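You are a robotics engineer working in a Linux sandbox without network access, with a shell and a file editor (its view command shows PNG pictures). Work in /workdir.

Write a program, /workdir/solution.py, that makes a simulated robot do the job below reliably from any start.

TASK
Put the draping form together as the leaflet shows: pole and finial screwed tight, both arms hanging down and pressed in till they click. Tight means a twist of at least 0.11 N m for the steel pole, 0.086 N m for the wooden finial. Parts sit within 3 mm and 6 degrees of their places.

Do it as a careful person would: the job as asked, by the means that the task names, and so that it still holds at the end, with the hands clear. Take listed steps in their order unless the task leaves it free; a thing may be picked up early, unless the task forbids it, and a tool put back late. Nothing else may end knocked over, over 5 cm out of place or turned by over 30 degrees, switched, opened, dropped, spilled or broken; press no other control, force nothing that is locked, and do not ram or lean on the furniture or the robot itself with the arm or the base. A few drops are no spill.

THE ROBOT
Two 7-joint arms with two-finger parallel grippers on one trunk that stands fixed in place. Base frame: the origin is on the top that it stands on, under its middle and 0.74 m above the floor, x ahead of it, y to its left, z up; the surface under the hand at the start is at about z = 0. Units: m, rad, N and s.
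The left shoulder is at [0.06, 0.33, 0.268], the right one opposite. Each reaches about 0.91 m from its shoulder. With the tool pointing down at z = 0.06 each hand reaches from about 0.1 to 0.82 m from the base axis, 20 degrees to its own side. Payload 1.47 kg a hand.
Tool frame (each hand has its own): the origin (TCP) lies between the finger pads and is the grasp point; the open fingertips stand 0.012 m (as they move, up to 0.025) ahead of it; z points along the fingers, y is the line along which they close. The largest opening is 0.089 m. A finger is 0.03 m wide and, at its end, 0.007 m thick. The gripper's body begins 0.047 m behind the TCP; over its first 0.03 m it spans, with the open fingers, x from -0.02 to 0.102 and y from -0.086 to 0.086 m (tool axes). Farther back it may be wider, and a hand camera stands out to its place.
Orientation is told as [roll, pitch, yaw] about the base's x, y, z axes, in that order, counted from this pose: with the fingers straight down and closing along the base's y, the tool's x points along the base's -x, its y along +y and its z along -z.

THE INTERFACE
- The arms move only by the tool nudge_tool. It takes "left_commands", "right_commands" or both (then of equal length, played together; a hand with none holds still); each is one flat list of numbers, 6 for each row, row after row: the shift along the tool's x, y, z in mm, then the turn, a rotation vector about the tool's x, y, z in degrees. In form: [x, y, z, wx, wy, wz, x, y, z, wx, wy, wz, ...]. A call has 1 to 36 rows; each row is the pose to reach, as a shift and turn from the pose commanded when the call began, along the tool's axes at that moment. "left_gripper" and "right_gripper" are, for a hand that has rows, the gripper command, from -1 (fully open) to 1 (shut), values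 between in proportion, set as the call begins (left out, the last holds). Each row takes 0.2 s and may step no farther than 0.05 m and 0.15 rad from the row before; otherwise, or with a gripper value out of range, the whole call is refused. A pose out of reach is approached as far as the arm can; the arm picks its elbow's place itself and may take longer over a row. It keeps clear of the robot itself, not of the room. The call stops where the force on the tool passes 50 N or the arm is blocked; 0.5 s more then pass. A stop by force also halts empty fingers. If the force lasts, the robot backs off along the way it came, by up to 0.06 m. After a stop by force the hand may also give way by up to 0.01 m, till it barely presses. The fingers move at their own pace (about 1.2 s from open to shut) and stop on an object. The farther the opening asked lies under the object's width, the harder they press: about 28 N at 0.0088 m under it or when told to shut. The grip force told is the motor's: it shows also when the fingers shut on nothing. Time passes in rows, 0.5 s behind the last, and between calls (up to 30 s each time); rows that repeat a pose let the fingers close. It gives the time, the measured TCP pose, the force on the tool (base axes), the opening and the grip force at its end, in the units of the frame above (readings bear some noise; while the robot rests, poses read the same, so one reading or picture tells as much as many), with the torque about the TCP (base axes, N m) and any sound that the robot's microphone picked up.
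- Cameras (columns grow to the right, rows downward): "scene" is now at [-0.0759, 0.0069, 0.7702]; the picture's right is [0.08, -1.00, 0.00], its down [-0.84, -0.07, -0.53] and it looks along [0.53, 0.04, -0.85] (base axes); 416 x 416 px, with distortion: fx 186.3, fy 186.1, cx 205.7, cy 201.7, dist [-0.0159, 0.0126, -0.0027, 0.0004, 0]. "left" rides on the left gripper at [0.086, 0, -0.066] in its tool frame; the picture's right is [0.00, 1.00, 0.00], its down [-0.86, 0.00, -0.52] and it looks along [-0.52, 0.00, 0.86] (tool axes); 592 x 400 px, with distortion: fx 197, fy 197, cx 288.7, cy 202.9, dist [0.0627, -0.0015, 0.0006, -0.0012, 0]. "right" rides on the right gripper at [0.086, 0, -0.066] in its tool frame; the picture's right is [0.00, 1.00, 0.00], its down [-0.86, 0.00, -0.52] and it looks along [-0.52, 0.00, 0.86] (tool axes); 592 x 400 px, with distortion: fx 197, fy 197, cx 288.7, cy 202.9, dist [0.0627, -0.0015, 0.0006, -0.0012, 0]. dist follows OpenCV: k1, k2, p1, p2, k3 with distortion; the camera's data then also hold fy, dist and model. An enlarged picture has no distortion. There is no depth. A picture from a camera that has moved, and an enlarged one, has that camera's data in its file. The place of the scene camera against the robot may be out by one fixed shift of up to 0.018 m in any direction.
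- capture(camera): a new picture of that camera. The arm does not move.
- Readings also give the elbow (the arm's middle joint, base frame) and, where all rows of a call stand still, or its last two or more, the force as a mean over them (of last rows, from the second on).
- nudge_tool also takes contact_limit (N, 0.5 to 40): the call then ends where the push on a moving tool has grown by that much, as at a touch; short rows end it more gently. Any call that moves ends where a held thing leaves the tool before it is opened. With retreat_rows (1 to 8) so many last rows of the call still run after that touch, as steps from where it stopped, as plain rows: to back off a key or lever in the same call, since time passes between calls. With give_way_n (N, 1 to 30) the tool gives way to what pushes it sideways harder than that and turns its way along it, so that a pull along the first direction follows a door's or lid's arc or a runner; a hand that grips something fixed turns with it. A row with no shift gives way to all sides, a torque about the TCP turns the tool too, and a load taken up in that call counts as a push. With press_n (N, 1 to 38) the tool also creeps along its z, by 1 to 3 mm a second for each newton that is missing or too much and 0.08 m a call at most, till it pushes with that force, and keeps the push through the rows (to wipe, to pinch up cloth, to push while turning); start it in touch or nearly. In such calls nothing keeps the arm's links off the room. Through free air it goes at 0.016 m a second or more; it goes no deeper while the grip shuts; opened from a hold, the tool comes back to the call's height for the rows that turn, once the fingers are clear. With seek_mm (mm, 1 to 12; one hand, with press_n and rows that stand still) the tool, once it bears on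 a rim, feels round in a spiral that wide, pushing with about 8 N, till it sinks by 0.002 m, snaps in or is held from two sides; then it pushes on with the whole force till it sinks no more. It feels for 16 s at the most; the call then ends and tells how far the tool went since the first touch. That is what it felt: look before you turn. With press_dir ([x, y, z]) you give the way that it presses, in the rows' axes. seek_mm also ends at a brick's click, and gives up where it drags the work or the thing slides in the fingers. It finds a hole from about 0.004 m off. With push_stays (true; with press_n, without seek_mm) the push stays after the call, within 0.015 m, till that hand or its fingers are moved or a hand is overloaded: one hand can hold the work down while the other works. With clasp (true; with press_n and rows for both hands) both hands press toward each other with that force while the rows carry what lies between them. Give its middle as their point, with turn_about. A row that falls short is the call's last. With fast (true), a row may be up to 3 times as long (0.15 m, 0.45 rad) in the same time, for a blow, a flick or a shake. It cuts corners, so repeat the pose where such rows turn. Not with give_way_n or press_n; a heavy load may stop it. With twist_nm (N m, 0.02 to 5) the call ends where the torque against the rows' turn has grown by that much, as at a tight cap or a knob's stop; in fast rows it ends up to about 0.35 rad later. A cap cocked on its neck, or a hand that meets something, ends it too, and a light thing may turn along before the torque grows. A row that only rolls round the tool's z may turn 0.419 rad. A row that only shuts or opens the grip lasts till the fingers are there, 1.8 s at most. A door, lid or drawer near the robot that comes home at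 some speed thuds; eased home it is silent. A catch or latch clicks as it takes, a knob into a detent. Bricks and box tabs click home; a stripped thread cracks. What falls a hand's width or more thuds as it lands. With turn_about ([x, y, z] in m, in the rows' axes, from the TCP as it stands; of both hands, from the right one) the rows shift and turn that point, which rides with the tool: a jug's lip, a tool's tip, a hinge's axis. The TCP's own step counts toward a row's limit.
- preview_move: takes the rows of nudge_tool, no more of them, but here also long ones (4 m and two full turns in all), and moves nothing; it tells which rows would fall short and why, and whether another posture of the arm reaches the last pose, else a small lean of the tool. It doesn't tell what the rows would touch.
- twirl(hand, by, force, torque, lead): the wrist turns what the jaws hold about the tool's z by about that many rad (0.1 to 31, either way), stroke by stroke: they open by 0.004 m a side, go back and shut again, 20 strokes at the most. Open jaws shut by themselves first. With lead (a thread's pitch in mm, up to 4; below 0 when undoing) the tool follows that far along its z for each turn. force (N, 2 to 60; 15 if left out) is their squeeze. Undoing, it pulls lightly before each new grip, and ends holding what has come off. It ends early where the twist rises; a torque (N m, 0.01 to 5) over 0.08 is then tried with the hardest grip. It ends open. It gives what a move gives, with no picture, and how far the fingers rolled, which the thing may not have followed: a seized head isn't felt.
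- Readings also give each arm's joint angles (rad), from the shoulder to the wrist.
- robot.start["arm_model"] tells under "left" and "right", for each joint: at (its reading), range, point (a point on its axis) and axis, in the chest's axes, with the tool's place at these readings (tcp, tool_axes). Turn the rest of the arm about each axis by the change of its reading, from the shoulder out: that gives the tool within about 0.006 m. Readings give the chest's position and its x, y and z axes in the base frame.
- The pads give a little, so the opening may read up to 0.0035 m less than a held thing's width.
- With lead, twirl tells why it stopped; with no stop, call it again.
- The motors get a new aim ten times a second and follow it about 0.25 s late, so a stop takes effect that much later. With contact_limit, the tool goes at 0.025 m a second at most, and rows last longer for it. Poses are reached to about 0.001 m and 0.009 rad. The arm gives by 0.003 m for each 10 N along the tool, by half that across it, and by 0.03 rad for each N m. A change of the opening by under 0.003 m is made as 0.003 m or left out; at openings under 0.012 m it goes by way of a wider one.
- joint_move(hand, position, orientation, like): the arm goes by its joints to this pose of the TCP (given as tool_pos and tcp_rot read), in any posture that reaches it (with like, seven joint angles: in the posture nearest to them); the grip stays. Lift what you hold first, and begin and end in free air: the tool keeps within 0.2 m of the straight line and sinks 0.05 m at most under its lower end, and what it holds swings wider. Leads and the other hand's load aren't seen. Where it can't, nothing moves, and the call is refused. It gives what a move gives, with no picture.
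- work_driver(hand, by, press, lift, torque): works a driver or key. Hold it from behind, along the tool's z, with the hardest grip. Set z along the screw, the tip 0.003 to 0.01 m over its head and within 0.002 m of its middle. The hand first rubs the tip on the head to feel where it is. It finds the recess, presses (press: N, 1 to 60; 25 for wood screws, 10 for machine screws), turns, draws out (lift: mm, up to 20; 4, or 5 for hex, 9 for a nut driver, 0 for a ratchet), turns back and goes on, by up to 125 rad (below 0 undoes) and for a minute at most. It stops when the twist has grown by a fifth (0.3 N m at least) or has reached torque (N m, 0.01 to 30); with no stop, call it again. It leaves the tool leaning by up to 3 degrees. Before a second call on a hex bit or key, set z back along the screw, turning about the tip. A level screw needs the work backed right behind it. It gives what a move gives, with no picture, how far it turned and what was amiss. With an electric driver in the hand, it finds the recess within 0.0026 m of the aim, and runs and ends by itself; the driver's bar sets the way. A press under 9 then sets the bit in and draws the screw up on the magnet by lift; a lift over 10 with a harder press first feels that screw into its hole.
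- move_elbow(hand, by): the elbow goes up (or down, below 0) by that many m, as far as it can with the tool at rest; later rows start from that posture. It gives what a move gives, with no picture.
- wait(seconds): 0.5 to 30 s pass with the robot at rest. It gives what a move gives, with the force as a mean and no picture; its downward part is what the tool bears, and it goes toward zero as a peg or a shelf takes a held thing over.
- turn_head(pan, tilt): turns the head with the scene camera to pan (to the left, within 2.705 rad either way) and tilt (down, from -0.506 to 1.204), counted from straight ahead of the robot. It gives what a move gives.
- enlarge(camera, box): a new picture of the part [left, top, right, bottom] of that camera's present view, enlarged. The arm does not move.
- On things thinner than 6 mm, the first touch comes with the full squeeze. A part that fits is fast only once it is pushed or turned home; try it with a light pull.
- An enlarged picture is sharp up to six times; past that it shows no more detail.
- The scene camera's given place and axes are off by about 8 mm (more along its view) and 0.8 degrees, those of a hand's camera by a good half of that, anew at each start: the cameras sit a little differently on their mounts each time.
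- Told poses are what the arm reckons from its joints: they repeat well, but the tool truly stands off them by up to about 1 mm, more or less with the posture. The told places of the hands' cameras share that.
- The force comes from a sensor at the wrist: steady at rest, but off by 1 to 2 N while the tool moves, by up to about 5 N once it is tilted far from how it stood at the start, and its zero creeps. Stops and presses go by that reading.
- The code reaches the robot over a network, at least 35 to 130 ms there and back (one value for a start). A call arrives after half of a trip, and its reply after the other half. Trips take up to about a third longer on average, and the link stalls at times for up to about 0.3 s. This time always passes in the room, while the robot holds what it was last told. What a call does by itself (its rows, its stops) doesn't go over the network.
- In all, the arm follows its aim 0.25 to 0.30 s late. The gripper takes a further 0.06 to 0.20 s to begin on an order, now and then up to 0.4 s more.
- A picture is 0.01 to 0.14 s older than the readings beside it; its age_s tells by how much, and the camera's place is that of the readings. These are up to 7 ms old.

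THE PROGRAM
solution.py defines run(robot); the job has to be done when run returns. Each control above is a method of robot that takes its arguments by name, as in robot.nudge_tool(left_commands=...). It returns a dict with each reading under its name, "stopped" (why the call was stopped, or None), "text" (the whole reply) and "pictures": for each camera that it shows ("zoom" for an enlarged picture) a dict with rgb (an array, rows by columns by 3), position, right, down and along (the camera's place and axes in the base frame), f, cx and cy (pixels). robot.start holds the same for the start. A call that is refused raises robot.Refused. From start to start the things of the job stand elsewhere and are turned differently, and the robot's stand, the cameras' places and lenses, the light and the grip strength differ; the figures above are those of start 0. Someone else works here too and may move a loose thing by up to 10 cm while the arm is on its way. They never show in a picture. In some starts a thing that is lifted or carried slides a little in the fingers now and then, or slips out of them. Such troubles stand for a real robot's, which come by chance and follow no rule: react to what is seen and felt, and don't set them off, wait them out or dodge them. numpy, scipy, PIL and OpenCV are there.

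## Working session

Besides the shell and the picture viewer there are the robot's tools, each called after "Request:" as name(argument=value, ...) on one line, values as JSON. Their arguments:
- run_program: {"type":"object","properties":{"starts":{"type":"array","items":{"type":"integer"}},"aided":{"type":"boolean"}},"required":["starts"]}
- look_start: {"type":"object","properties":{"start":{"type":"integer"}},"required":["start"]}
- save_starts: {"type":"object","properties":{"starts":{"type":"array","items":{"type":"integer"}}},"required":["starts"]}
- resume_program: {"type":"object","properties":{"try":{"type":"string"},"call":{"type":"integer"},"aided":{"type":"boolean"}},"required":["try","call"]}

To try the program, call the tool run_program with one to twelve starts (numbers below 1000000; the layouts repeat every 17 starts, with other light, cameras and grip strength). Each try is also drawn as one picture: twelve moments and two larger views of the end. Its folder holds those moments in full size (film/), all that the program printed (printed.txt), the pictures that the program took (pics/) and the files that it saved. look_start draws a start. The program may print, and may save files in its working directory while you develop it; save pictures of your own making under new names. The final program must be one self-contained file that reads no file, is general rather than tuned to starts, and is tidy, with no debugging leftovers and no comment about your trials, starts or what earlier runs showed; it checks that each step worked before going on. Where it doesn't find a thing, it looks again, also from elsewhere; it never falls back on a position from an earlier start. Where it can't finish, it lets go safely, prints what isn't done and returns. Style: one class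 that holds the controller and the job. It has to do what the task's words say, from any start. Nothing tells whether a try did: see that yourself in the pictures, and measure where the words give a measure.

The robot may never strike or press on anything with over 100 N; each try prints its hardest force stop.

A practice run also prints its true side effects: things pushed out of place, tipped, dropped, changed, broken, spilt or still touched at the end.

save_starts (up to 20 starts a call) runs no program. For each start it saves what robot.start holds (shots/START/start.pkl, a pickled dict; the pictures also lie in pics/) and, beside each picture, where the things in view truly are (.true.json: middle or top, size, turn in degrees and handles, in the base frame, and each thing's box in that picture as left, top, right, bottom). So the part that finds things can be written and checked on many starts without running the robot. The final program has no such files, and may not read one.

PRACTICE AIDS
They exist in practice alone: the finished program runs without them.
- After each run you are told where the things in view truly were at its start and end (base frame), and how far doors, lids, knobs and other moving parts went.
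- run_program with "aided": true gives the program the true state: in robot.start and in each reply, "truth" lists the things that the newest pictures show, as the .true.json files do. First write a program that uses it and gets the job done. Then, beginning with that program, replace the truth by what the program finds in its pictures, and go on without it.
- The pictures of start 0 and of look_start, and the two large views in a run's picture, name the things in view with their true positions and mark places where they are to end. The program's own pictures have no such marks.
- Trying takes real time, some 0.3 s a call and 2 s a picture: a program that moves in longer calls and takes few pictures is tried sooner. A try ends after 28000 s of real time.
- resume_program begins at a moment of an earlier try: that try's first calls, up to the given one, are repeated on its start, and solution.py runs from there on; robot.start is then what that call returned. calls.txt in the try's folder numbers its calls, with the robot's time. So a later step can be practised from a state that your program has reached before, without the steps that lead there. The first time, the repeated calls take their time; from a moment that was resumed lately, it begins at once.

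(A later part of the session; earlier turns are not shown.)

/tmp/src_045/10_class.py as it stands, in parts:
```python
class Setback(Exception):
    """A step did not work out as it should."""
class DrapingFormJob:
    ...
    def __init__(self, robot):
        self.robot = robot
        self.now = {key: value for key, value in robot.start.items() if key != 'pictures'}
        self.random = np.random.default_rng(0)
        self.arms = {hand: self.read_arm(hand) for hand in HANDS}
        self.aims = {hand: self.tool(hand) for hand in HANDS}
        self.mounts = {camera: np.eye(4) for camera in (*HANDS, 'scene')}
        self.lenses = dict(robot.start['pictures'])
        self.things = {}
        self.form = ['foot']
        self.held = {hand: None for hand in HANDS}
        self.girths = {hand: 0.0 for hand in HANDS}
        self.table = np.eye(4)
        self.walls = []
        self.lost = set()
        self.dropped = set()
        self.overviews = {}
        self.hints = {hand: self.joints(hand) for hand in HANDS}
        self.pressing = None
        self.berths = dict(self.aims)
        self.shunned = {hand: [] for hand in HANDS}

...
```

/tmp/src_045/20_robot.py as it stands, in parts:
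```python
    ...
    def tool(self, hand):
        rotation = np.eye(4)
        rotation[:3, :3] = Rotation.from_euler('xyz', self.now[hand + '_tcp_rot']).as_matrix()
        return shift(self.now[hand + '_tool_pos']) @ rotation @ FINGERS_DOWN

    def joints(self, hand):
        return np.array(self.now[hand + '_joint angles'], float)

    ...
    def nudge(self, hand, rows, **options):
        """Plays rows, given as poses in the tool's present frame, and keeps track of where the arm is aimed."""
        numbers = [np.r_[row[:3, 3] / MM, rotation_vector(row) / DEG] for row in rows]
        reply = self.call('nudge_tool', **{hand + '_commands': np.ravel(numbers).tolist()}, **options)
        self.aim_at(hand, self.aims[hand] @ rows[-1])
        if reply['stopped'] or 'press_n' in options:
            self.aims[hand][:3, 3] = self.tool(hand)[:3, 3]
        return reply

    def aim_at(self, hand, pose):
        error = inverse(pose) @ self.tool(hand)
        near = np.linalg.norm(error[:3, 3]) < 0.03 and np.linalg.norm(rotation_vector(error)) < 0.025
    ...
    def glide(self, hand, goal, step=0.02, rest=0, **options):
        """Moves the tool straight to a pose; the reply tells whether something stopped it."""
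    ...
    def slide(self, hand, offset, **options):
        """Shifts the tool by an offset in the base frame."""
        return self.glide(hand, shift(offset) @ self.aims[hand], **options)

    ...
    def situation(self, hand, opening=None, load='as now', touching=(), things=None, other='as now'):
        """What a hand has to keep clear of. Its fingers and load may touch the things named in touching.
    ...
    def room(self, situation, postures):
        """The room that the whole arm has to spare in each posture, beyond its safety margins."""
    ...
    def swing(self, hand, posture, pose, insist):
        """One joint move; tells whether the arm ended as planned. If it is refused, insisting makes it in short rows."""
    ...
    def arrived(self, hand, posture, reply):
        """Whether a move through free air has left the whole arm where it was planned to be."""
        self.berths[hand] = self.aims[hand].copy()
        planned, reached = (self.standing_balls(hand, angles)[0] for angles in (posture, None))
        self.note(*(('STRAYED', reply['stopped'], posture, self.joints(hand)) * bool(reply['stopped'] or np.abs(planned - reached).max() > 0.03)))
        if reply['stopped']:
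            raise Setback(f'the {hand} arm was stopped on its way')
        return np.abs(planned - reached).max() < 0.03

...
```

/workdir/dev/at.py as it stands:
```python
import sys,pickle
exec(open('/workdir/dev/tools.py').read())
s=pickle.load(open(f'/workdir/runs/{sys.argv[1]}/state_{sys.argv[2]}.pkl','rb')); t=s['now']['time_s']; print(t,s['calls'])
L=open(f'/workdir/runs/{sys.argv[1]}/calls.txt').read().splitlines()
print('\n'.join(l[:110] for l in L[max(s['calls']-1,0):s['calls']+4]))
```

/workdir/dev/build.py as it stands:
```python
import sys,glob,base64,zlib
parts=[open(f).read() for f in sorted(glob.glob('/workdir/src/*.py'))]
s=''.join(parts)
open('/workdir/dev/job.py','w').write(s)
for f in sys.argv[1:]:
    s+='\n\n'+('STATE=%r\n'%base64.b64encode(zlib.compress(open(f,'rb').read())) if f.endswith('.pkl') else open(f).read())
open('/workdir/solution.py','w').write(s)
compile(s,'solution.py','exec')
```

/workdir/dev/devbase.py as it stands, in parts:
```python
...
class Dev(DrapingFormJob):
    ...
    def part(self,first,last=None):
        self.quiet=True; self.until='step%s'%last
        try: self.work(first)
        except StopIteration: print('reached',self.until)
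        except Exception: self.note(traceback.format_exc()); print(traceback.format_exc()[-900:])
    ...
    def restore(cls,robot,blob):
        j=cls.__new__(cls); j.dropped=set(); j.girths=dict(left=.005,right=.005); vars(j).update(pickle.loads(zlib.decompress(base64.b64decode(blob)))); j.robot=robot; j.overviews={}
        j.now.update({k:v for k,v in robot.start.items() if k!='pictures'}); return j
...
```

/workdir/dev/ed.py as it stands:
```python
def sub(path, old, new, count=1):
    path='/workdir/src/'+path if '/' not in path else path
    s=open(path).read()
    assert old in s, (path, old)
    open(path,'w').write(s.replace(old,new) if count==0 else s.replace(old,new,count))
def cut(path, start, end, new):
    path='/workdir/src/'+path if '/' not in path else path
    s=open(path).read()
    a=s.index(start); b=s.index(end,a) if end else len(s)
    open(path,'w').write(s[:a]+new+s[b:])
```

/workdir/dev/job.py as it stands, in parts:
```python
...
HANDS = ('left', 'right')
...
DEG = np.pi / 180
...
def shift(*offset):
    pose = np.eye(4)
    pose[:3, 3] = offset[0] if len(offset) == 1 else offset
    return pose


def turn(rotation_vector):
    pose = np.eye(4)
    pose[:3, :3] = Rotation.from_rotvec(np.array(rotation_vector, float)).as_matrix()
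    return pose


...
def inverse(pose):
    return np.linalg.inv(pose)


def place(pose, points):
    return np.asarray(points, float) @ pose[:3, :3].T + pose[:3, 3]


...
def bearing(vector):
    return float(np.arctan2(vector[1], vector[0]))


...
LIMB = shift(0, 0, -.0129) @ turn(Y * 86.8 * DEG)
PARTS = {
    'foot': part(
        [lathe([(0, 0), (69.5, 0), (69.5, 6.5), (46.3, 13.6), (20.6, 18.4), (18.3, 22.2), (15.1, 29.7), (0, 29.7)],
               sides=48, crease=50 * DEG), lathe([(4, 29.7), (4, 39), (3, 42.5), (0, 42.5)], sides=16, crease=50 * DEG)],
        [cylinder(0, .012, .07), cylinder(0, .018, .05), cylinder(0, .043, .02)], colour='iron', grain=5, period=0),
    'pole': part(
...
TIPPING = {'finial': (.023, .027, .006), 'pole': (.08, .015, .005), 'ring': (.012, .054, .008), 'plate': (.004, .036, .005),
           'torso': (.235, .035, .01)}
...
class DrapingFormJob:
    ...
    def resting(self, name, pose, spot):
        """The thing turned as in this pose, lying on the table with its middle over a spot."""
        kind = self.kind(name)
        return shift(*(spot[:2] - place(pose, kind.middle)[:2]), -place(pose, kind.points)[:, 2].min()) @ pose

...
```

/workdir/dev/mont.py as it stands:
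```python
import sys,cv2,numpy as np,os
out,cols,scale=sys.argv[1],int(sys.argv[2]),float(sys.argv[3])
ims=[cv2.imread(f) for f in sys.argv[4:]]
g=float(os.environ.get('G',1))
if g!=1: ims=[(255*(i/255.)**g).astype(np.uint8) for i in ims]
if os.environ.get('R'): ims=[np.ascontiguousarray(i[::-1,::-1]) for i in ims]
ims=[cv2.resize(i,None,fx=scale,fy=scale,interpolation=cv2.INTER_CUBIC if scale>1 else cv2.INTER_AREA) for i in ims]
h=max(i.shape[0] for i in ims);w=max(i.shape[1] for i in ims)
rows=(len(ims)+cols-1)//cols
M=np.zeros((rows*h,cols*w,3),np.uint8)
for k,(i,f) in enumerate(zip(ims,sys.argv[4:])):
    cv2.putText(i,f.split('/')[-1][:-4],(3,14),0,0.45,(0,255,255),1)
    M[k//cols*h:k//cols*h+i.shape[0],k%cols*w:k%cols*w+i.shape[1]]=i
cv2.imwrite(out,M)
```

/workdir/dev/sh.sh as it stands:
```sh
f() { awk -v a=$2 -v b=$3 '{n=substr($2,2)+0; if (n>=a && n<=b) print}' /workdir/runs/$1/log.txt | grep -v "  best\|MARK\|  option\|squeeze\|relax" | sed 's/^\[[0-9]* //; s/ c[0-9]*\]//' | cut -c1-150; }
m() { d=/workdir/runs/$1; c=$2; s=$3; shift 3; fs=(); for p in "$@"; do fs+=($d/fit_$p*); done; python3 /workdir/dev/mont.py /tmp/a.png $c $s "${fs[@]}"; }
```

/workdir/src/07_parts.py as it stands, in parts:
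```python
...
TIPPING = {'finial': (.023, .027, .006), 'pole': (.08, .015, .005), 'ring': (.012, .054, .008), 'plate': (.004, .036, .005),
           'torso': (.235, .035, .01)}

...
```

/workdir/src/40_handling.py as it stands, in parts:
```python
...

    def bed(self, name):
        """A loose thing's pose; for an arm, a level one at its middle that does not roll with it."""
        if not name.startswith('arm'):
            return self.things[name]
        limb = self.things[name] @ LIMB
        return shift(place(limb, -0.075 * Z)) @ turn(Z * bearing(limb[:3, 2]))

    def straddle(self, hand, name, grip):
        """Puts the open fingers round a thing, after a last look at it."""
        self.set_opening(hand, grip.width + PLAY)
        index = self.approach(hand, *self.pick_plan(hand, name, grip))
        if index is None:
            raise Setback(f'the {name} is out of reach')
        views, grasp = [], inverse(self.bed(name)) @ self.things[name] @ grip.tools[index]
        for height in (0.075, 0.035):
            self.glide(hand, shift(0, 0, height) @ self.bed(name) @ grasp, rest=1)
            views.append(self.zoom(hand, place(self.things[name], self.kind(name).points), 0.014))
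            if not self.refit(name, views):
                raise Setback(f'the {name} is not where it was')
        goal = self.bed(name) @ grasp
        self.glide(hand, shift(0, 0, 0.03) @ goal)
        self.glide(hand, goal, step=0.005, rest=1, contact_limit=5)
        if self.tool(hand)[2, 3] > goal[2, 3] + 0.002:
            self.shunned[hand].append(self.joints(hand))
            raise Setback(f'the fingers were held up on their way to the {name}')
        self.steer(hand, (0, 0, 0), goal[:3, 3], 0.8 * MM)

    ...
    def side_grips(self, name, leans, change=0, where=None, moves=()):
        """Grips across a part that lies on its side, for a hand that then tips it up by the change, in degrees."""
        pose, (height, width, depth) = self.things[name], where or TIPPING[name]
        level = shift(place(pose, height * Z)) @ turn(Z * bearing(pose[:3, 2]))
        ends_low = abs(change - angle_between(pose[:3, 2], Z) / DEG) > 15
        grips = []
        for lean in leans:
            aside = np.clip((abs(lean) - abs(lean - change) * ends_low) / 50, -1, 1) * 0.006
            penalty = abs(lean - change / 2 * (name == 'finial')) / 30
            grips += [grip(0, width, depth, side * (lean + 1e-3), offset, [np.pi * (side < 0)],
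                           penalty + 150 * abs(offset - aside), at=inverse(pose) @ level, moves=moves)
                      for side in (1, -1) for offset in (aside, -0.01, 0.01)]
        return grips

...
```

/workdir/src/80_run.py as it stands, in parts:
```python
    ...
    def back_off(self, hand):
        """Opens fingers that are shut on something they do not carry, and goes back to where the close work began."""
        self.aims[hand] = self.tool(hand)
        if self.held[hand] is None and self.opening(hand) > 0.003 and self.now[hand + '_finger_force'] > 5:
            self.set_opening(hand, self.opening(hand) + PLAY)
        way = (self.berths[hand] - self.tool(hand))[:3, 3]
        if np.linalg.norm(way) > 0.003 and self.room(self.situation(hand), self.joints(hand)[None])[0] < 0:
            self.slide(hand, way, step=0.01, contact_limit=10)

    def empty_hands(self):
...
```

View /workdir/runs/046_start99/film.png

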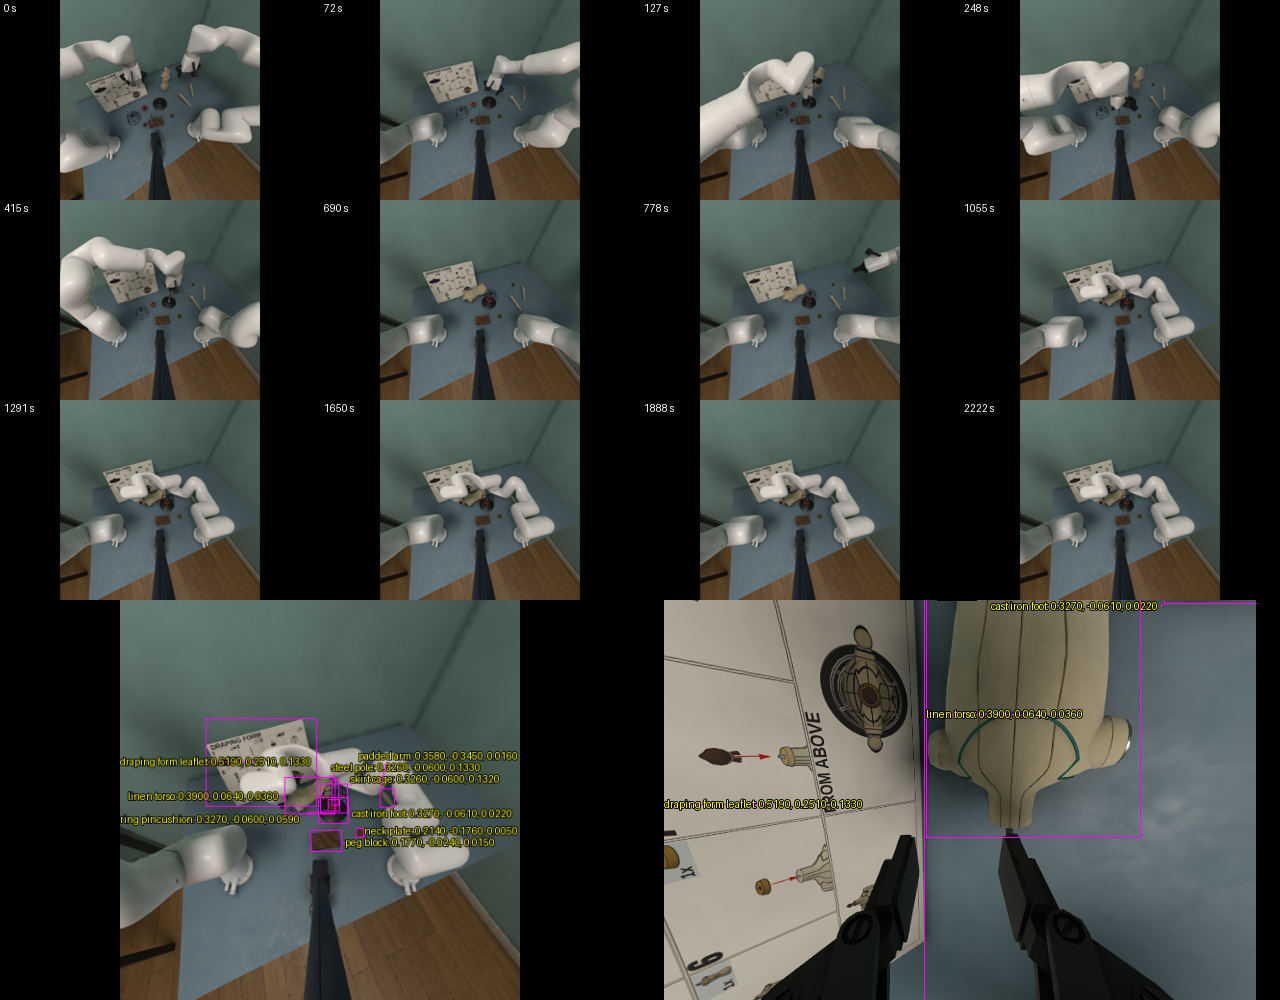

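```bash
cd /workdir; cat dev/raw.py; grep "  best" runs/046_start99/log.txt | awk '{n=substr($2,2)+0; if (n>=453 && n<=530) print}' | cut -c1-150; grep -n "^#" runs/046_start99/replies.txt | awk -F'[# ]' '$2>=453 && $2<=525' | cut -c1-100 | head -80
```

```text
import sys,re
f,a,b=sys.argv[1],int(sys.argv[2]),int(sys.argv[3]); hand=sys.argv[4]
for blk in re.split(r'(?m)^#(?=\d+ )',open('/workdir/runs/%s/replies.txt'%f).read())[1:]:
    n=int(blk.split()[0])
    if a<=n<=b:
        g=lambda k:(re.search(hand+'_'+k+r': (.*)',blk) or [0,''])[1]
        print(blk.splitlines()[0][:44].replace('nudge_tool','n'),g('tool_pos'),g('tcp_rot'),'F',g('force'),'T',g('torque'),g('grip_width'),*[l[:60] for l in blk.splitlines() if l.startswith(('heard','stopped'))])
[807 #454 c52]   best left 48 48 0.6121 [-0.05 -0.64 -0.48 1.69 -0.31 2.03 1.77]
[811 #455 c52]   best right 1 1 1.498 [1.01 0.60 0.08 1.52 -0.29 1.18 -0.90]
[827 #464 c53]   best right 48 48 1.218 [-0.18 -0.61 -0.43 1.69 -0.27 2.00 0.92]
[835 #472 c54]   best left 408 245 3.086 [0.86 -0.11 -0.38 2.11 -0.07 1.13 1.82]
[843 #476 c58]   best left 402 243 3.801 [0.90 0.52 -0.14 1.35 -0.05 1.49 -0.52]
[856 #481 c61]   best left 1 1 1.438 [0.80 0.17 -0.12 2.11 0.03 0.87 2.32]
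[873 #491 c62]   best left 418 266 2.676 [0.82 -0.11 -0.09 2.08 -0.23 1.37 2.37]
[877 #494 c66]   best left 424 262 5.428 [0.76 0.44 -0.08 1.47 0.01 1.48 -0.11]
[895 #499 c73]   best left 48 48 0.6869 [-0.61 -0.53 -0.23 1.70 -0.12 1.96 -0.07]
[900 #501 c73]   best right 1 1 1.402 [1.14 0.60 -0.02 1.51 -0.21 1.21 2.35]
[914 #510 c74]   best right 48 48 1.441 [-0.31 -0.58 -0.37 1.70 -0.22 1.98 2.42]
[914 #514 c128]   best right 48 48 1.447 [-0.35 -0.57 -0.36 1.70 -0.21 1.98 2.41]
[914 #514 c175]   best left 304 63 3.185 [0.77 0.45 -0.19 1.47 0.10 1.47 0.04]
[981 #518 c178]   best right 48 48 1.487 [0.06 -0.68 -0.51 1.68 -0.35 2.05 1.05]
[981 #518 c226]   best left 312 64 4.759 [0.61 -0.31 -0.44 2.21 0.12 1.23 1.45]
[1023 #522 c234]   best left 48 48 0.5267 [0.05 -0.68 -0.51 1.68 -0.35 2.05 1.04]
[1025 #523 c234]   best right 1 1 1.66 [0.47 0.75 0.90 1.55 -0.76 1.37 -0.51]
[1025 #523 c242]   best right 48 48 1.438 [0.01 -0.67 -0.50 1.68 -0.34 2.04 1.81]
[1025 #527 c293]   best right 48 48 1.463 [-0.44 -0.56 -0.31 1.70 -0.18 1.97 2.37]
[1025 #527 c342]   best left 310 65 3.214 [0.48 0.44 0.09 1.48 0.03 1.45 0.30]
865:#453 enlarge {'camera': 'left', 'box': [136, 101, 447, 311]}
867:#454 nudge_tool {'right_gripper': -0.056179775280899014}
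891:#455 joint_move {'hand': 'left', 'position': [0.2, 0.56, 0.5], 'like': [-0.05218311583792185, -0
912:#456 joint_move {'hand': 'right', 'position': [0.5186806870626332, -0.2803190575511799, 0.395451
933:#457 joint_move {'hand': 'right', 'position': [0.38391291259247784, 0.15737975363991563, 0.12070
954:#458 nudge_tool {}
978:#459 enlarge {'camera': 'right', 'box': [143, 127, 448, 334]}
980:#460 nudge_tool {}
1002:#461 enlarge {'camera': 'right', 'box': [143, 162, 451, 370]}
1004:#462 nudge_tool {}
1028:#463 nudge_tool {'contact_limit': 5}
1052:#464 nudge_tool {'contact_limit': 10}
1075:#465 joint_move {'hand': 'right', 'position': [0.37293153114477273, 0.18154709756958964, 0.1253
1097:#466 joint_move {'hand': 'right', 'position': [0.5235120370244071, 0.05325022257166606, 0.23625
1119:#467 joint_move {'hand': 'right', 'position': [0.5100796782860599, -0.4466417432289026, 0.39726
1141:#468 joint_move {'hand': 'right', 'position': [0.2, -0.56, 0.5], 'like': [-0.17838936789816742,
1163:#469 capture {'camera': 'scene'}
1165:#470 enlarge {'camera': 'scene', 'box': [0, 110, 208, 318]}
1167:#471 enlarge {'camera': 'scene', 'box': [104, 110, 312, 318]}
1169:#472 enlarge {'camera': 'scene', 'box': [208, 110, 416, 318]}
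1171:#473 joint_move {'hand': 'left', 'position': [0.4300693205081605, 0.39606257697746616, 0.392570
1193:#474 joint_move {'hand': 'left', 'position': [0.4554283546587801, 0.13509122559768183, 0.240101
1215:#475 nudge_tool {}
1240:#476 enlarge {'camera': 'left', 'box': [77, 60, 507, 351]}
1242:#477 joint_move {'hand': 'left', 'position': [0.47952535020852116, 0.04224717724196758, 0.24459
1264:#478 joint_move {'hand': 'left', 'position': [0.469773354799214, -0.056521750419991926, 0.21943
1286:#479 nudge_tool {}
1311:#480 enlarge {'camera': 'left', 'box': [137, 102, 447, 311]}
1313:#481 nudge_tool {'left_gripper': -1.0}
1338:#482 joint_move {'hand': 'left', 'position': [0.46279495357188033, -0.021344521555559715, 0.179
1360:#483 joint_move {'hand': 'left', 'position': [0.4392747894563818, 0.024412026746509177, 0.13960
1382:#484 nudge_tool {}
1407:#485 enlarge {'camera': 'left', 'box': [35, 0, 568, 360]}
1409:#486 nudge_tool {}
1432:#487 enlarge {'camera': 'left', 'box': [47, 0, 580, 360]}
1434:#488 nudge_tool {}
1457:#489 nudge_tool {'contact_limit': 5}
1480:#490 nudge_tool {'contact_limit': 10}
1505:#491 nudge_tool {}
1528:#492 joint_move {'hand': 'left', 'position': [0.3875654198881439, 0.1058353345984335, 0.2506252
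1550:#493 nudge_tool {}
1575:#494 enlarge {'camera': 'left', 'box': [76, 60, 507, 352]}
1577:#495 joint_move {'hand': 'left', 'position': [0.43357551554038154, 0.046982981124566, 0.2420286
1599:#496 joint_move {'hand': 'left', 'position': [0.4751661564773661, -0.00871097537548754, 0.21474
1621:#497 nudge_tool {}
1646:#498 enlarge {'camera': 'left', 'box': [136, 101, 447, 311]}
1648:#499 nudge_tool {'right_gripper': -0.056179775280899014}
1673:#500 joint_move {'hand': 'left', 'position': [0.35434774309222855, 0.42782232688283417, 0.35195
1695:#501 joint_move {'hand': 'left', 'position': [0.2, 0.56, 0.5], 'like': [-0.6066044806913424, -0
1717:#502 joint_move {'hand': 'right', 'position': [0.5162187637010347, -0.2699017168126704, 0.38575
1739:#503 joint_move {'hand': 'right', 'position': [0.3452963759193033, 0.17307834437416933, 0.12076
1761:#504 nudge_tool {}
1786:#505 enlarge {'camera': 'right', 'box': [26, 0, 558, 360]}
1788:#506 nudge_tool {}
1811:#507 enlarge {'camera': 'right', 'box': [36, 0, 569, 360]}
1813:#508 nudge_tool {}
1839:#509 nudge_tool {'contact_limit': 5}
1865:#510 nudge_tool {'contact_limit': 10}
1890:#511 capture {'camera': 'scene'}
1892:#512 enlarge {'camera': 'scene', 'box': [0, 110, 208, 318]}
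1894:#513 enlarge {'camera': 'scene', 'box': [104, 110, 312, 318]}
1896:#514 enlarge {'camera': 'scene', 'box': [208, 110, 416, 318]}
1898:#515 joint_move {'hand': 'left', 'position': [0.448040109725463, 0.2740285141390557, 0.43282768
1922:#516 joint_move {'hand': 'left', 'position': [0.49514148753309534, 0.016010654750226297, 0.2108
1946:#517 nudge_tool {}
1973:#518 enlarge {'camera': 'left', 'box': [76, 60, 508, 352]}
1975:#519 joint_move {'hand': 'left', 'position': [0.4375834737884114, 0.23703353388563364, 0.271200
1999:#520 nudge_tool {}
2026:#521 enlarge {'camera': 'left', 'box': [168, 122, 414, 289]}
2028:#522 nudge_tool {'right_gripper': -0.056179775280899014}
2055:#523 joint_move {'hand': 'left', 'position': [0.2, 0.56, 0.5], 'like': [0.04670731170850212, -0
2079:#524 capture {'camera': 'scene'}
2081:#525 enlarge {'camera': 'scene', 'box': [0, 110, 208, 318]}
```

```bash
cd /workdir; source dev/sh.sh; ls runs/046_start99 | grep "fit_05[01]" | tr '\n' ' '; m 046_start99 3 0.6 0459 0461 0472 0485 0487 0505 0507 0514
```

```text
fit_0505_184_b.jpg fit_0507_185_b.jpg fit_0514_186_0.jpg fit_0518_187_s.jpg 
```

View /tmp/a.png

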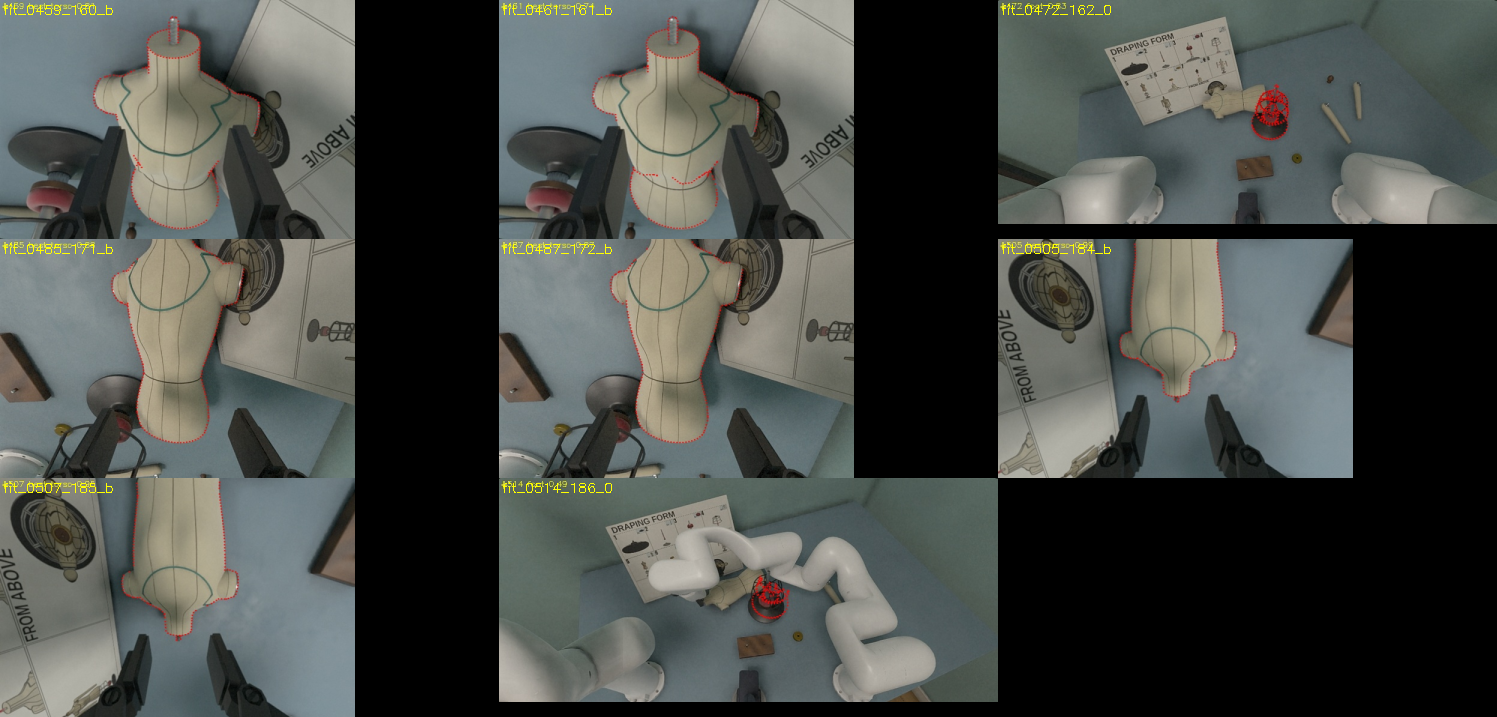

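```bash
cd /workdir; python3 dev/raw.py 046_start99 455 468 right | grep -v enlarge | cut -c1-230; python3 dev/raw.py 046_start99 500 510 right | grep -v enlarge| cut -c1-230; grep -n "stopped" runs/046_start99/replies.txt | head; awk '/^#(457|462|463|464|465|466|503|508|509|510) /{p=1;print substr($0,1,30);next} /^#/{p=0} p&&/right_(joint|elbow)|heard/' runs/046_start99/replies.txt | cut -c1-100
```

```text
455 joint_move {'hand': 'left', 'position':  [0.1998, -0.5601, 0.4995] [0.0, 0.0, -1.569] F [0.4, 1.0, -0.3] T [-0.13, 0.06, -0.01] 0.0469
456 joint_move {'hand': 'right', 'position': [0.5193, -0.2794, 0.3944] [-0.042, -0.295, -1.334] F [0.5, 0.8, -1.0] T [-0.12, 0.06, -0.03] 0.0469
457 joint_move {'hand': 'right', 'position': [0.3847, 0.1571, 0.1206] [0.0, -0.262, -1.04] F [0.4, 0.7, 0.0] T [-0.09, 0.05, -0.04] 0.0469
458 n {} [0.3837, 0.1568, 0.1205] [0.0, -0.262, -1.039] F [0.6, 1.0, 0.1] T [-0.13, 0.09, -0.05] 0.0469
460 n {} [0.3836, 0.157, 0.0803] [-0.002, -0.262, -1.039] F [0.4, 0.9, 0.4] T [-0.1, 0.07, -0.03] 0.0469
462 n {} [0.3768, 0.1582, 0.0758] [1.646, -0.012, -1.234] F [1.3, -2.1, 5.5] T [-0.26, 0.58, 0.27] 0.0465 stopped in row 19 (right hand): the force on the tool passed
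463 n {'contact_limit': 5} [0.3767, 0.1586, 0.0752] [1.656, -0.007, -1.233] F [2.6, -1.7, 4.0] T [-0.17, 0.42, 0.33] 0.0436 stopped in row 1 (right hand): the force on the tool changed
464 n {'contact_limit': 10} [0.3841, 0.157, 0.121] [1.665, -0.011, -1.232] F [2.3, -1.4, 2.9] T [-0.13, 0.38, 0.29] 0.0436
465 joint_move {'hand': 'right', 'position': [0.373, 0.1816, 0.1253] [1.646, 0.11, -1.276] F [2.3, -1.1, 2.7] T [-0.11, 0.35, 0.25] 0.0436
466 joint_move {'hand': 'right', 'position': [0.5226, 0.055, 0.2364] [1.644, 0.499, -1.794] F [2.7, -1.3, 2.8] T [0.12, 0.38, 0.05] 0.0436
467 joint_move {'hand': 'right', 'position': [0.5087, -0.4464, 0.3966] [0.78, 0.663, 2.532] F [2.1, 0.6, -0.3] T [-0.07, 0.18, -0.26] 0.0436
468 joint_move {'hand': 'right', 'position': [0.2007, -0.5596, 0.4996] [0.0, 0.0, 1.569] F [0.4, 0.7, -0.3] T [-0.1, 0.06, 0.0] 0.0436
500 joint_move {'hand': 'left', 'position':  [0.2008, -0.5595, 0.4994] [0.0, 0.0, 1.569] F [0.5, 0.8, -0.3] T [-0.1, 0.07, -0.01] 0.0469
501 joint_move {'hand': 'left', 'position':  [0.2005, -0.5599, 0.4994] [-0.002, 0.0, 1.567] F [0.6, 1.0, -0.4] T [-0.13, 0.09, -0.01] 0.0469
502 joint_move {'hand': 'right', 'position': [0.5157, -0.2707, 0.3863] [0.043, 0.234, 1.766] F [0.7, 0.6, -0.4] T [-0.09, 0.1, -0.03] 0.0469
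503 joint_move {'hand': 'right', 'position': [0.3448, 0.1725, 0.1211] [0.003, 0.264, 2.004] F [0.7, 0.8, 0.0] T [-0.1, 0.1, -0.04] 0.0469
504 n {} [0.345, 0.1732, 0.1211] [0.003, 0.262, 2.004] F [0.7, 0.7, -0.1] T [-0.08, 0.1, -0.04] 0.0469
506 n {} [0.3451, 0.1734, 0.0804] [0.003, 0.264, 2.004] F [0.8, 0.8, 0.0] T [-0.11, 0.11, -0.05] 0.0469
508 n {} [0.3517, 0.1767, 0.0986] [-0.323, 0.248, 1.937] F [0.4, 2.2, 8.3] T [-0.14, 0.36, -0.12] 0.0469 stopped in row 5 (right hand): the arm was blocked (forearm 
509 n {'contact_limit': 5} [0.3543, 0.1727, 0.09] [-0.426, 0.241, 1.918] F [0.2, 0.5, 1.0] T [-0.04, 0.1, -0.05] 0.0469 stopped in row 3 (right hand): the arm was blocked (forearm 
510 n {'contact_limit': 10} [0.3447, 0.1735, 0.1215] [-0.426, 0.241, 1.92] F [0.8, 0.5, 0.7] T [-0.04, 0.16, -0.05] 0.0469
1027:stopped in row 19 (right hand): the force on the tool passed its limit at 50 N (the readings are from after the stop); the commanded pose is now the measured one
1051:stopped in row 1 (right hand): the force on the tool changed by as much as was asked; the commanded pose now lies on the row's line, as far along as the tool got
1838:stopped in row 5 (right hand): the arm was blocked (forearm on something outside); the commanded pose is now the measured one
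1864:stopped in row 3 (right hand): the arm was blocked (forearm on something outside); the commanded pose is now the measured one
#457 joint_move {'hand': 'righ
right_joint angles: [0.988, 0.597, 0.099, 1.515, -0.302, 1.187, -0.892]
right_elbow: [0.1701, -0.153, 0.4809]
#462 nudge_tool {}
right_joint angles: [1.761, 0.826, -0.415, 2.11, -1.957, 1.272, 1.45]
right_elbow: [0.034, -0.0821, 0.431]
#463 nudge_tool {'contact_limi
right_joint angles: [1.763, 0.836, -0.414, 2.105, -1.957, 1.283, 1.463]
right_elbow: [0.0328, -0.081, 0.4292]
#464 nudge_tool {'contact_limi
right_joint angles: [1.772, 0.703, -0.452, 2.169, -2.002, 1.267, 1.403]
right_elbow: [0.0382, -0.1037, 0.4609]
#465 joint_move {'hand': 'righ
right_joint angles: [1.735, 0.714, -0.382, 2.072, -1.908, 1.274, 1.407]
right_elbow: [0.0421, -0.1009, 0.4578]
#466 joint_move {'hand': 'righ
right_joint angles: [1.506, 0.538, -0.478, 1.984, -1.644, 1.299, 1.445]
right_elbow: [0.0962, -0.142, 0.496]
#503 joint_move {'hand': 'righ
right_joint angles: [1.147, 0.6, -0.021, 1.503, -0.201, 1.22, 2.353]
right_elbow: [0.1469, -0.14, 0.4801]
#508 nudge_tool {}
right_joint angles: [0.22, 1.405, 1.623, 1.71, -1.733, 1.833, 3.053]
right_elbow: [0.3298, -0.2159, 0.3189]
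#509 nudge_tool {'contact_limi
right_joint angles: [0.204, 1.627, 1.751, 1.824, -2.023, 2.002, 3.056]
right_elbow: [0.3369, -0.2199, 0.261]
#510 nudge_tool {'contact_limi
right_joint angles: [0.229, 1.593, 1.805, 1.817, -1.983, 2.054, 3.056]
right_elbow: [0.3342, -0.2139, 0.2731]
```

```bash
cd /workdir; cat > /tmp/e3.py <<'E'
exec(open('/workdir/dev/ed.py').read())
cut('40_handling.py',"    def bed(self, name):","    def straddle(",'''    def bed(self, name, height=None):
        """A pose for grips that goes with a loose thing, but does not roll or spin with it where that makes no difference."""
        pose = self.things[name] @ LIMB if name.startswith('arm') else self.things[name]
        if height is None and abs(pose[2, 2]) > 0.9:
            return shift(pose[:3, 3]) if name == 'torso' else pose
        height = height or (TIPPING[name][0] if name in TIPPING else -0.075)
        return shift(place(pose, height * Z)) @ turn(Z * bearing(pose[:3, 2]))

''')
sub('40_handling.py',"""        level = shift(place(pose, height * Z)) @ turn(Z * bearing(pose[:3, 2]))
""","")
sub('40_handling.py',"at=inverse(pose) @ level, moves=moves)","at=inverse(pose) @ self.bed(name, height), moves=moves)")
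sub('40_handling.py',"""            self.glide(hand, shift(0, 0, height) @ self.bed(name) @ grasp, rest=1)
""","""            self.glide(hand, shift(0, 0, height) @ self.bed(name) @ grasp, rest=1)
""")
sub('20_robot.py',"""            self.aims[hand][:3, 3] = self.tool(hand)[:3, 3]
        return reply
""","""            self.aims[hand][:3, 3] = self.tool(hand)[:3, 3]
        if reply['stopped'] and not options:
            raise Setback(f'the {hand} arm was stopped on its way')
        return reply
""")
sub('20_robot.py',"self.berths[hand] = self.aims[hand].copy()","self.berths[hand] = self.aims[hand].copy(), self.joints(hand)")
sub('10_class.py',"self.berths = dict(self.aims)","self.berths = {hand: (self.tool(hand), self.joints(hand)) for hand in HANDS}")
sub('80_run.py',"""        way = (self.berths[hand] - self.tool(hand))[:3, 3]
        if np.linalg.norm(way) > 0.003 and self.room(self.situation(hand), self.joints(hand)[None])[0] < 0:
            self.slide(hand, way, step=0.01, contact_limit=10)
""","""        pose, posture = self.berths[hand]
        way = (pose - self.tool(hand))[:3, 3]
        if np.linalg.norm(way) > 0.003 and self.room(self.situation(hand), self.joints(hand)[None])[0] < 0:
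            self.slide(hand, way, step=0.01, contact_limit=10)
        now, then = self.room(self.situation(hand), np.array([self.joints(hand), posture]))
        if now < min(then, 0) - 0.01 and np.linalg.norm((pose - self.tool(hand))[:3, 3]) < 0.02:
            self.swing(hand, posture, pose, False)
""")
E
python3 /tmp/e3.py; grep -n "stopped" runs/04[15]*/replies.txt runs/037*/replies.txt | sed 's/.*stopped in row [0-9]* ([a-z ]*): //; s/.*stopped: //' | cut -c1-70 | sed 's/[0-9.]\+/N/g' | sort | uniq -c | sort -rn | head -20; grep -n "glide\|self.slide(" src/*.py | grep -v "contact_limit" | wc -l
```

```text
    132 the force on the tool changed by as much as was asked; the commanded p
     34 the twist at the wrist rose to the torque asked for
      2 runs/N_startN/repliesNtxt:N:stopped (right hand): the force on 
      1 the arm was blocked (forearm on something outside); the commanded pose
      1 runs/N_startN/repliesNtxt:N:stopped (right hand): the force on t
40
```

```bash
cd /workdir; cat >> dev/devbase.py <<'E'
    cap=14
    def persist(self,label,step,attempts=14): return super().persist(label,step,self.cap)
E
cat > dev/x3.py <<'E'
def run(robot):
    j=Dev.restore(robot,STATE); j.cap=4; j.berths={h:(j.tool(h),j.joints(h)) for h in HANDS}; j.part(7,7)
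E
python3 dev/build.py dev/devbase.py runs/045_start99/state_setback_7_0.pkl dev/x3.py
```

```text
(no output)
```

Request:
resume_program(try="045_start99", call=389)

```text
start 99: the program ran to its end; ended at 957 s after 133 calls; force stops 0; side effects: none; picture: runs/047_start99/film.png
truly, at the start (base frame, m): cast iron foot middle [0.355, -0.089, 0.022], turned 45.0 degrees; ring pincushion middle [0.33, 0.06, 0.012], turned -41.0 degrees; skirt cage middle [0.245, 0.161, 0.039], turned -49.0 degrees; linen torso middle [0.562, -0.181, 0.131], turned -49.0 degrees; neck plate middle [0.214, -0.176, 0.005], turned 151.0 degrees; steel pole middle [0.173, 0.006, 0.119], turned -82.0 degrees; wooden finial middle [0.171, 0.071, 0.015], turned 5.0 degrees; padded arm middle [0.464, -0.459, 0.016], turned 80.0 degrees; padded arm middle [0.358, -0.345, 0.016], turned 113.0 degrees; draping form leaflet middle [0.505, 0.246, 0.133], turned -69.0 degrees; peg block middle [0.177, -0.024, 0.015], turned -82.0 degrees
truly, at the end (base frame, m): cast iron foot middle [0.356, -0.086, 0.022], turned 47.0 degrees; ring pincushion middle [0.357, -0.086, 0.058], turned -3.0 degrees; skirt cage middle [0.355, -0.087, 0.132], turned 75.0 degrees; linen torso middle [0.437, 0.066, 0.037], turned 29.0 degrees; neck plate middle [0.214, -0.176, 0.005], turned 151.0 degrees; steel pole middle [0.356, -0.086, 0.133], turned -69.0 degrees; wooden finial middle [0.57, -0.361, 0.021], turned -51.0 degrees; padded arm middle [0.464, -0.459, 0.016], turned 80.0 degrees; padded arm middle [0.358, -0.345, 0.016], turned 113.0 degrees
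the torso: the torso was not found
the torso: the fingers did not close on the torso as they should
the torso: the fingers did not close on the torso as they should
the torso: the fingers did not close on the torso as they should
Not done: the torso, the neck plate, the finial, the first arm, the second arm, setting the torso straight
```

```bash
cd /workdir; source dev/sh.sh; f 047_start99 440 560 | head -40; python3 dev/raw.py 047_start99 458 467 right | grep -v enlarge | cut -c1-200
```

```text
#448 inspected torso [0.9314 0.9196 0.3892 0.4081 0.9234 0.9349 0.4055 0.3877 0] 0.9316 [0.5047 -0.0459 0.0425] [-0.5087 0.8596 -0.0483]
#448 tilt torso 92.77
#455 close look torso 0.9376 0.9376 134 [-0.6606 -0.47 0.0199]
#457 close look torso 0.9278 0.911 289 [0.1667 0.2988 0.0003]
#460 closed torso 0.0413 27.1 [0 0.6 0.7]
#460 SETBACK the torso the fingers did not close on the torso as they should
#468 refresh 0.8207 260 [1.93 -0.07 0.02] []
#478 inspected torso [0.9292 0.9146 0.3763 0.3291 0.9395 0.9146 0.4477 0.3176 0] 0.9479 [0.5032 -0.0472 0.0419] [-0.4977 0.8661 -0.0467]
#478 tilt torso 92.68
#484 close look torso 0.9157 0.9157 137 [-0.67 0.0545 0.029]
#486 close look torso 0.9052 0.875 296 [0.0452 0.0916 0.0432]
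#489 closed torso 0.0413 27 [0.70 1.10 0.00]
#489 SETBACK the torso the fingers did not close on the torso as they should
#497 refresh 0.8489 261 [1.94 -0.10 0.02] []
#505 inspected torso [0.9703 0.9606 0.4073 0.4414 0.9708 0.9634 0] 0.9348 [0.5019 -0.048 0.0416] [-0.4865 0.8727 -0.0408]
#505 tilt torso 92.34
#512 close look torso 0.9373 0.9373 136 [-0.3164 -0.1666 0.0022]
#514 close look torso 0.9165 0.9048 310 [-0.2303 -0.136 0.0337]
#517 closed torso 0.0413 27.5 [0.8 0.8 0.1]
#517 SETBACK the torso the fingers did not close on the torso as they should
458 n {} [0.3842, 0.1575, 0.0754] [0.0, 0.258, 2.105] F [0.5, 1.0, -0.1] T [-0.14, 0.06, -0.05] 0.0469
459 n {'contact_limit': 5} [0.384, 0.1579, 0.0453] [-0.002, 0.258, 2.105] F [0.3, 0.8, -0.1] T [-0.09, 0.05, -0.03] 0.0469
460 n {'right_gripper': 1.0} [0.3835, 0.1579, 0.0454] [0.0, 0.258, 2.105] F [0.0, 0.6, 0.7] T [-0.17, 0.11, -0.05] 0.0413
461 n {'right_gripper': -0.19775280 [0.3835, 0.1579, 0.0454] [0.0, 0.258, 2.105] F [0.3, 0.9, 0.1] T [-0.11, 0.06, -0.02] 0.0531
462 n {'contact_limit': 10} [0.3842, 0.1579, 0.1205] [0.0, 0.258, 2.105] F [0.3, 0.8, -0.2] T [-0.12, 0.04, -0.04] 0.0531
463 joint_move {'hand': 'right', 'position': [0.5262, -0.2969, 0.3807] [-0.147, 0.225, 0.996] F [0.7, 0.8, -0.3] T [-0.12, 0.1, -0.03] 0.0531
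464 joint_move {'hand': 'right', 'position': [0.2008, -0.5589, 0.5003] [0.002, 0.002, 0.001] F [0.4, 1.0, -0.3] T [-0.13, 0.06, 0.0] 0.0531
465 capture {'camera': 'scene'}   F  T  
```

```bash
cd /workdir; python3 - <<'E'
exec(open('/workdir/dev/ed.py').read())
sub('07_parts.py',"'torso': (.235, .035, .01)","'torso': (.245, .037, .01)")
E
python3 dev/at.py 047_start99 setback_7_1; python3 dev/build.py dev/devbase.py runs/047_start99/state_setback_7_1.pkl dev/x3.py; tail -3 solution.py | cut -c1-200
```

```text
833.9 460
460 832.0 s nudge_tool
461 833.9 s nudge_tool
462 834.9 s nudge_tool
463 838.6 s nudge_tool
464 841.3 s joint_move

def run(robot):
    j=Dev.restore(robot,STATE); j.cap=4; j.berths={h:(j.tool(h),j.joints(h)) for h in HANDS}; j.part(7,7)
```

```bash
cd /workdir; cat > dev/x3.py <<'E'
def run(robot):
    j=Dev.restore(robot,STATE); j.cap=3; j.berths={h:(j.tool(h),j.joints(h)) for h in HANDS}
    j.things['torso']=j.resting('torso',turn(Z*30*DEG)@PARTS['torso'].rests[1],np.array([.436,.066,0])); j.part(7,7)
E
python3 dev/build.py dev/devbase.py runs/045_start99/state_setback_7_0.pkl dev/x3.py
```

```text
(no output)
```

Request:
resume_program(try="045_start99", call=389)

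```text
start 99: the program ran to its end; ended at 805 s after 81 calls; force stops 0; side effects: none; picture: runs/048_start99/film.png
truly, at the start (base frame, m): cast iron foot middle [0.355, -0.089, 0.022], turned 45.0 degrees; ring pincushion middle [0.33, 0.06, 0.012], turned -41.0 degrees; skirt cage middle [0.245, 0.161, 0.039], turned -49.0 degrees; linen torso middle [0.562, -0.181, 0.131], turned -49.0 degrees; neck plate middle [0.214, -0.176, 0.005], turned 151.0 degrees; steel pole middle [0.173, 0.006, 0.119], turned -82.0 degrees; wooden finial middle [0.171, 0.071, 0.015], turned 5.0 degrees; padded arm middle [0.464, -0.459, 0.016], turned 80.0 degrees; padded arm middle [0.358, -0.345, 0.016], turned 113.0 degrees; draping form leaflet middle [0.505, 0.246, 0.133], turned -69.0 degrees; peg block middle [0.177, -0.024, 0.015], turned -82.0 degrees
truly, at the end (base frame, m): cast iron foot middle [0.356, -0.086, 0.022], turned 47.0 degrees; ring pincushion middle [0.357, -0.086, 0.058], turned -3.0 degrees; skirt cage middle [0.356, -0.086, 0.131], turned 75.0 degrees; linen torso middle [0.355, -0.088, 0.302], turned 3.0 degrees; neck plate middle [0.214, -0.176, 0.005], turned 151.0 degrees; steel pole middle [0.356, -0.086, 0.133], turned -69.0 degrees; wooden finial middle [0.57, -0.361, 0.021], turned -51.0 degrees; padded arm middle [0.464, -0.459, 0.016], turned 80.0 degrees; padded arm middle [0.358, -0.345, 0.016], turned 113.0 degrees
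the torso: the torso could not be stood up
the torso: the torso was not found
reached step7
```

```bash
cd /workdir; source dev/sh.sh; f 048_start99 388 560 | head -50
```

```text
#393 refresh 0.8393 261 [1.88 -0.15 0.02] []
#399 inspected torso [0.8889 0.4183 0] 0.8889 [0.6457 0.006 0.0402] [-0.6379 0.7697 0.026]
#399 tilt torso 88.51
#399 SETBACK the torso the torso could not be stood up
#404 refresh 0.826 260 [1.94 -0.24 0.02] []
#404 inspected torso [0] None None None
#413 caught torso 0.1168 380 0.02474 [0.3578 -0.0856 0.1703] [-0.0007 -0.0017 1]
#413 caught torso 0.2148 393 0.05991 [0.2648 0.0069 0.3103] [0.7292 -0.6821 -0.0543]
#413 SETBACK the torso the torso was not found
#419 refresh 0.8366 262 [1.88 -0.15 0.02] ['torso']
#428   located scene torso 0.7269 [0.201 -0.5676 -0]
#435 inspected torso [0.8164 0.7322 0.3345 0.2649 0.8163 0.7328 0.4767 0.3563 0] 0.7854 [0.2019 -0.5609 -0.0002] [0.00 0.00 1.00]
#435 tilt torso 0
#439 close look torso 0.8357 0.8357 299 [0.0166 -0.3792 -0.0026]
#441 close look torso 0.7975 0.7765 594 [0.2335 0.0229 -0.027]
#444 closed torso 0.0347 27.8 [-0.4 0.8 0.2]
#446 load torso 0.6745 257 [1.20 -0.83 2.91] [0.0348 0.537 -0.1224]
#450 load torso 0.7 252 [5.53 -4.22 5.80] [0.9227 0.9671 -0.1313]
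#454 line up torso 0.5881 767 [-1.89 0.58 0.87] 0.627 626 [-1.71 -0.99 0.01]
#460 line up torso 0.6472 755 [-0.0452 -0.2312 -0.7404] 0.6147 589 [0.136 0.121 -0.0221]
#464 lowered torso False 49 [0.1 0 0.1] [0 0] [0.2119 0.1501]
#465 lowered torso False 29.3 [0.1 0 0.2] [0 0] [0.3119 0.4501]
#466 lowered torso False 8.5 [0.4 0.2 0.1] [0 0] [-0.0881 0.1501]
#467 lowered torso True 0.3984 [0.30 0.20 5.50] [0 0] [-0.0843 0.1199]
```

```bash
cd /workdir; source dev/sh.sh; m 048_start99 3 0.6 0393 0396 0399_*_b 0404 0419 0428; python3 dev/raw.py 048_start99 389 404 right | grep -v enlarge | cut -c1-170;  grep -n heard runs/048_start99/replies.txt
```

```text
389 joint_move {'hand': 'right', 'position': [0.2012, -0.5601, 0.4998] [0.002, 0.002, 1.567] F [-0.1, 0.7, -3.0] T [-0.09, -0.02, 0.0] 0.0353
390 capture {'camera': 'scene'}   F  T  
394 joint_move {'hand': 'left', 'position':  [0.2015, -0.5598, 0.4999] [0.002, 0.002, 1.567] F [-0.1, 0.8, -3.0] T [-0.1, -0.01, 0.0] 0.0353
395 joint_move {'hand': 'left', 'position':  [0.2012, -0.5601, 0.5003] [0.002, 0.002, 1.567] F [-0.1, 0.6, -3.2] T [-0.07, -0.02, -0.01] 0.0353
396 n {} [0.2008, -0.5602, 0.5003] [0.002, 0.002, 1.567] F [0.0, 0.8, -3.0] T [-0.11, 0.01, 0.0] 0.0353
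398 joint_move {'hand': 'left', 'position':  [0.2008, -0.5603, 0.5003] [0.002, 0.002, 1.567] F [-0.1, 0.6, -3.0] T [-0.07, -0.01, 0.0] 0.0353
399 joint_move {'hand': 'left', 'position':  [0.201, -0.5601, 0.5003] [0.002, 0.002, 1.569] F [-0.1, 0.8, -3.1] T [-0.1, -0.03, 0.0] 0.0353
400 n {'right_gripper': -0.06292134 [0.2, -0.5603, 0.5003] [0.0, 0.001, 1.568] F [-0.1, 0.7, -0.5] T [-0.1, 0.0, 0.0] 0.0472 heard: thud
401 capture {'camera': 'scene'}   F  T  
164:heard: thud[ WARN:0@0.009] global loadsave.cpp:275 findDecoder imread_('/workdir/runs/048_start99/fit_0396*'): can't open/read file: check file path/integrity
Traceback (most recent call last):
  File "/workdir/dev/mont.py", line 7, in <module>
    ims=[cv2.resize(i,None,fx=scale,fy=scale,interpolation=cv2.INTER_CUBIC if scale>1 else cv2.INTER_AREA) for i in ims]
         ~~~~~~~~~~^^^^^^^^^^^^^^^^^^^^^^^^^^^^^^^^^^^^^^^^^^^^^^^^^^^^^^^^^^^^^^^^^^^^^^^^^^^^^^^^^^^^^^^
cv2.error: OpenCV(4.12.0) /io/opencv/modules/imgproc/src/resize.cpp:4208: error: (-215:Assertion failed) !ssize.empty() in function 'resize'
```

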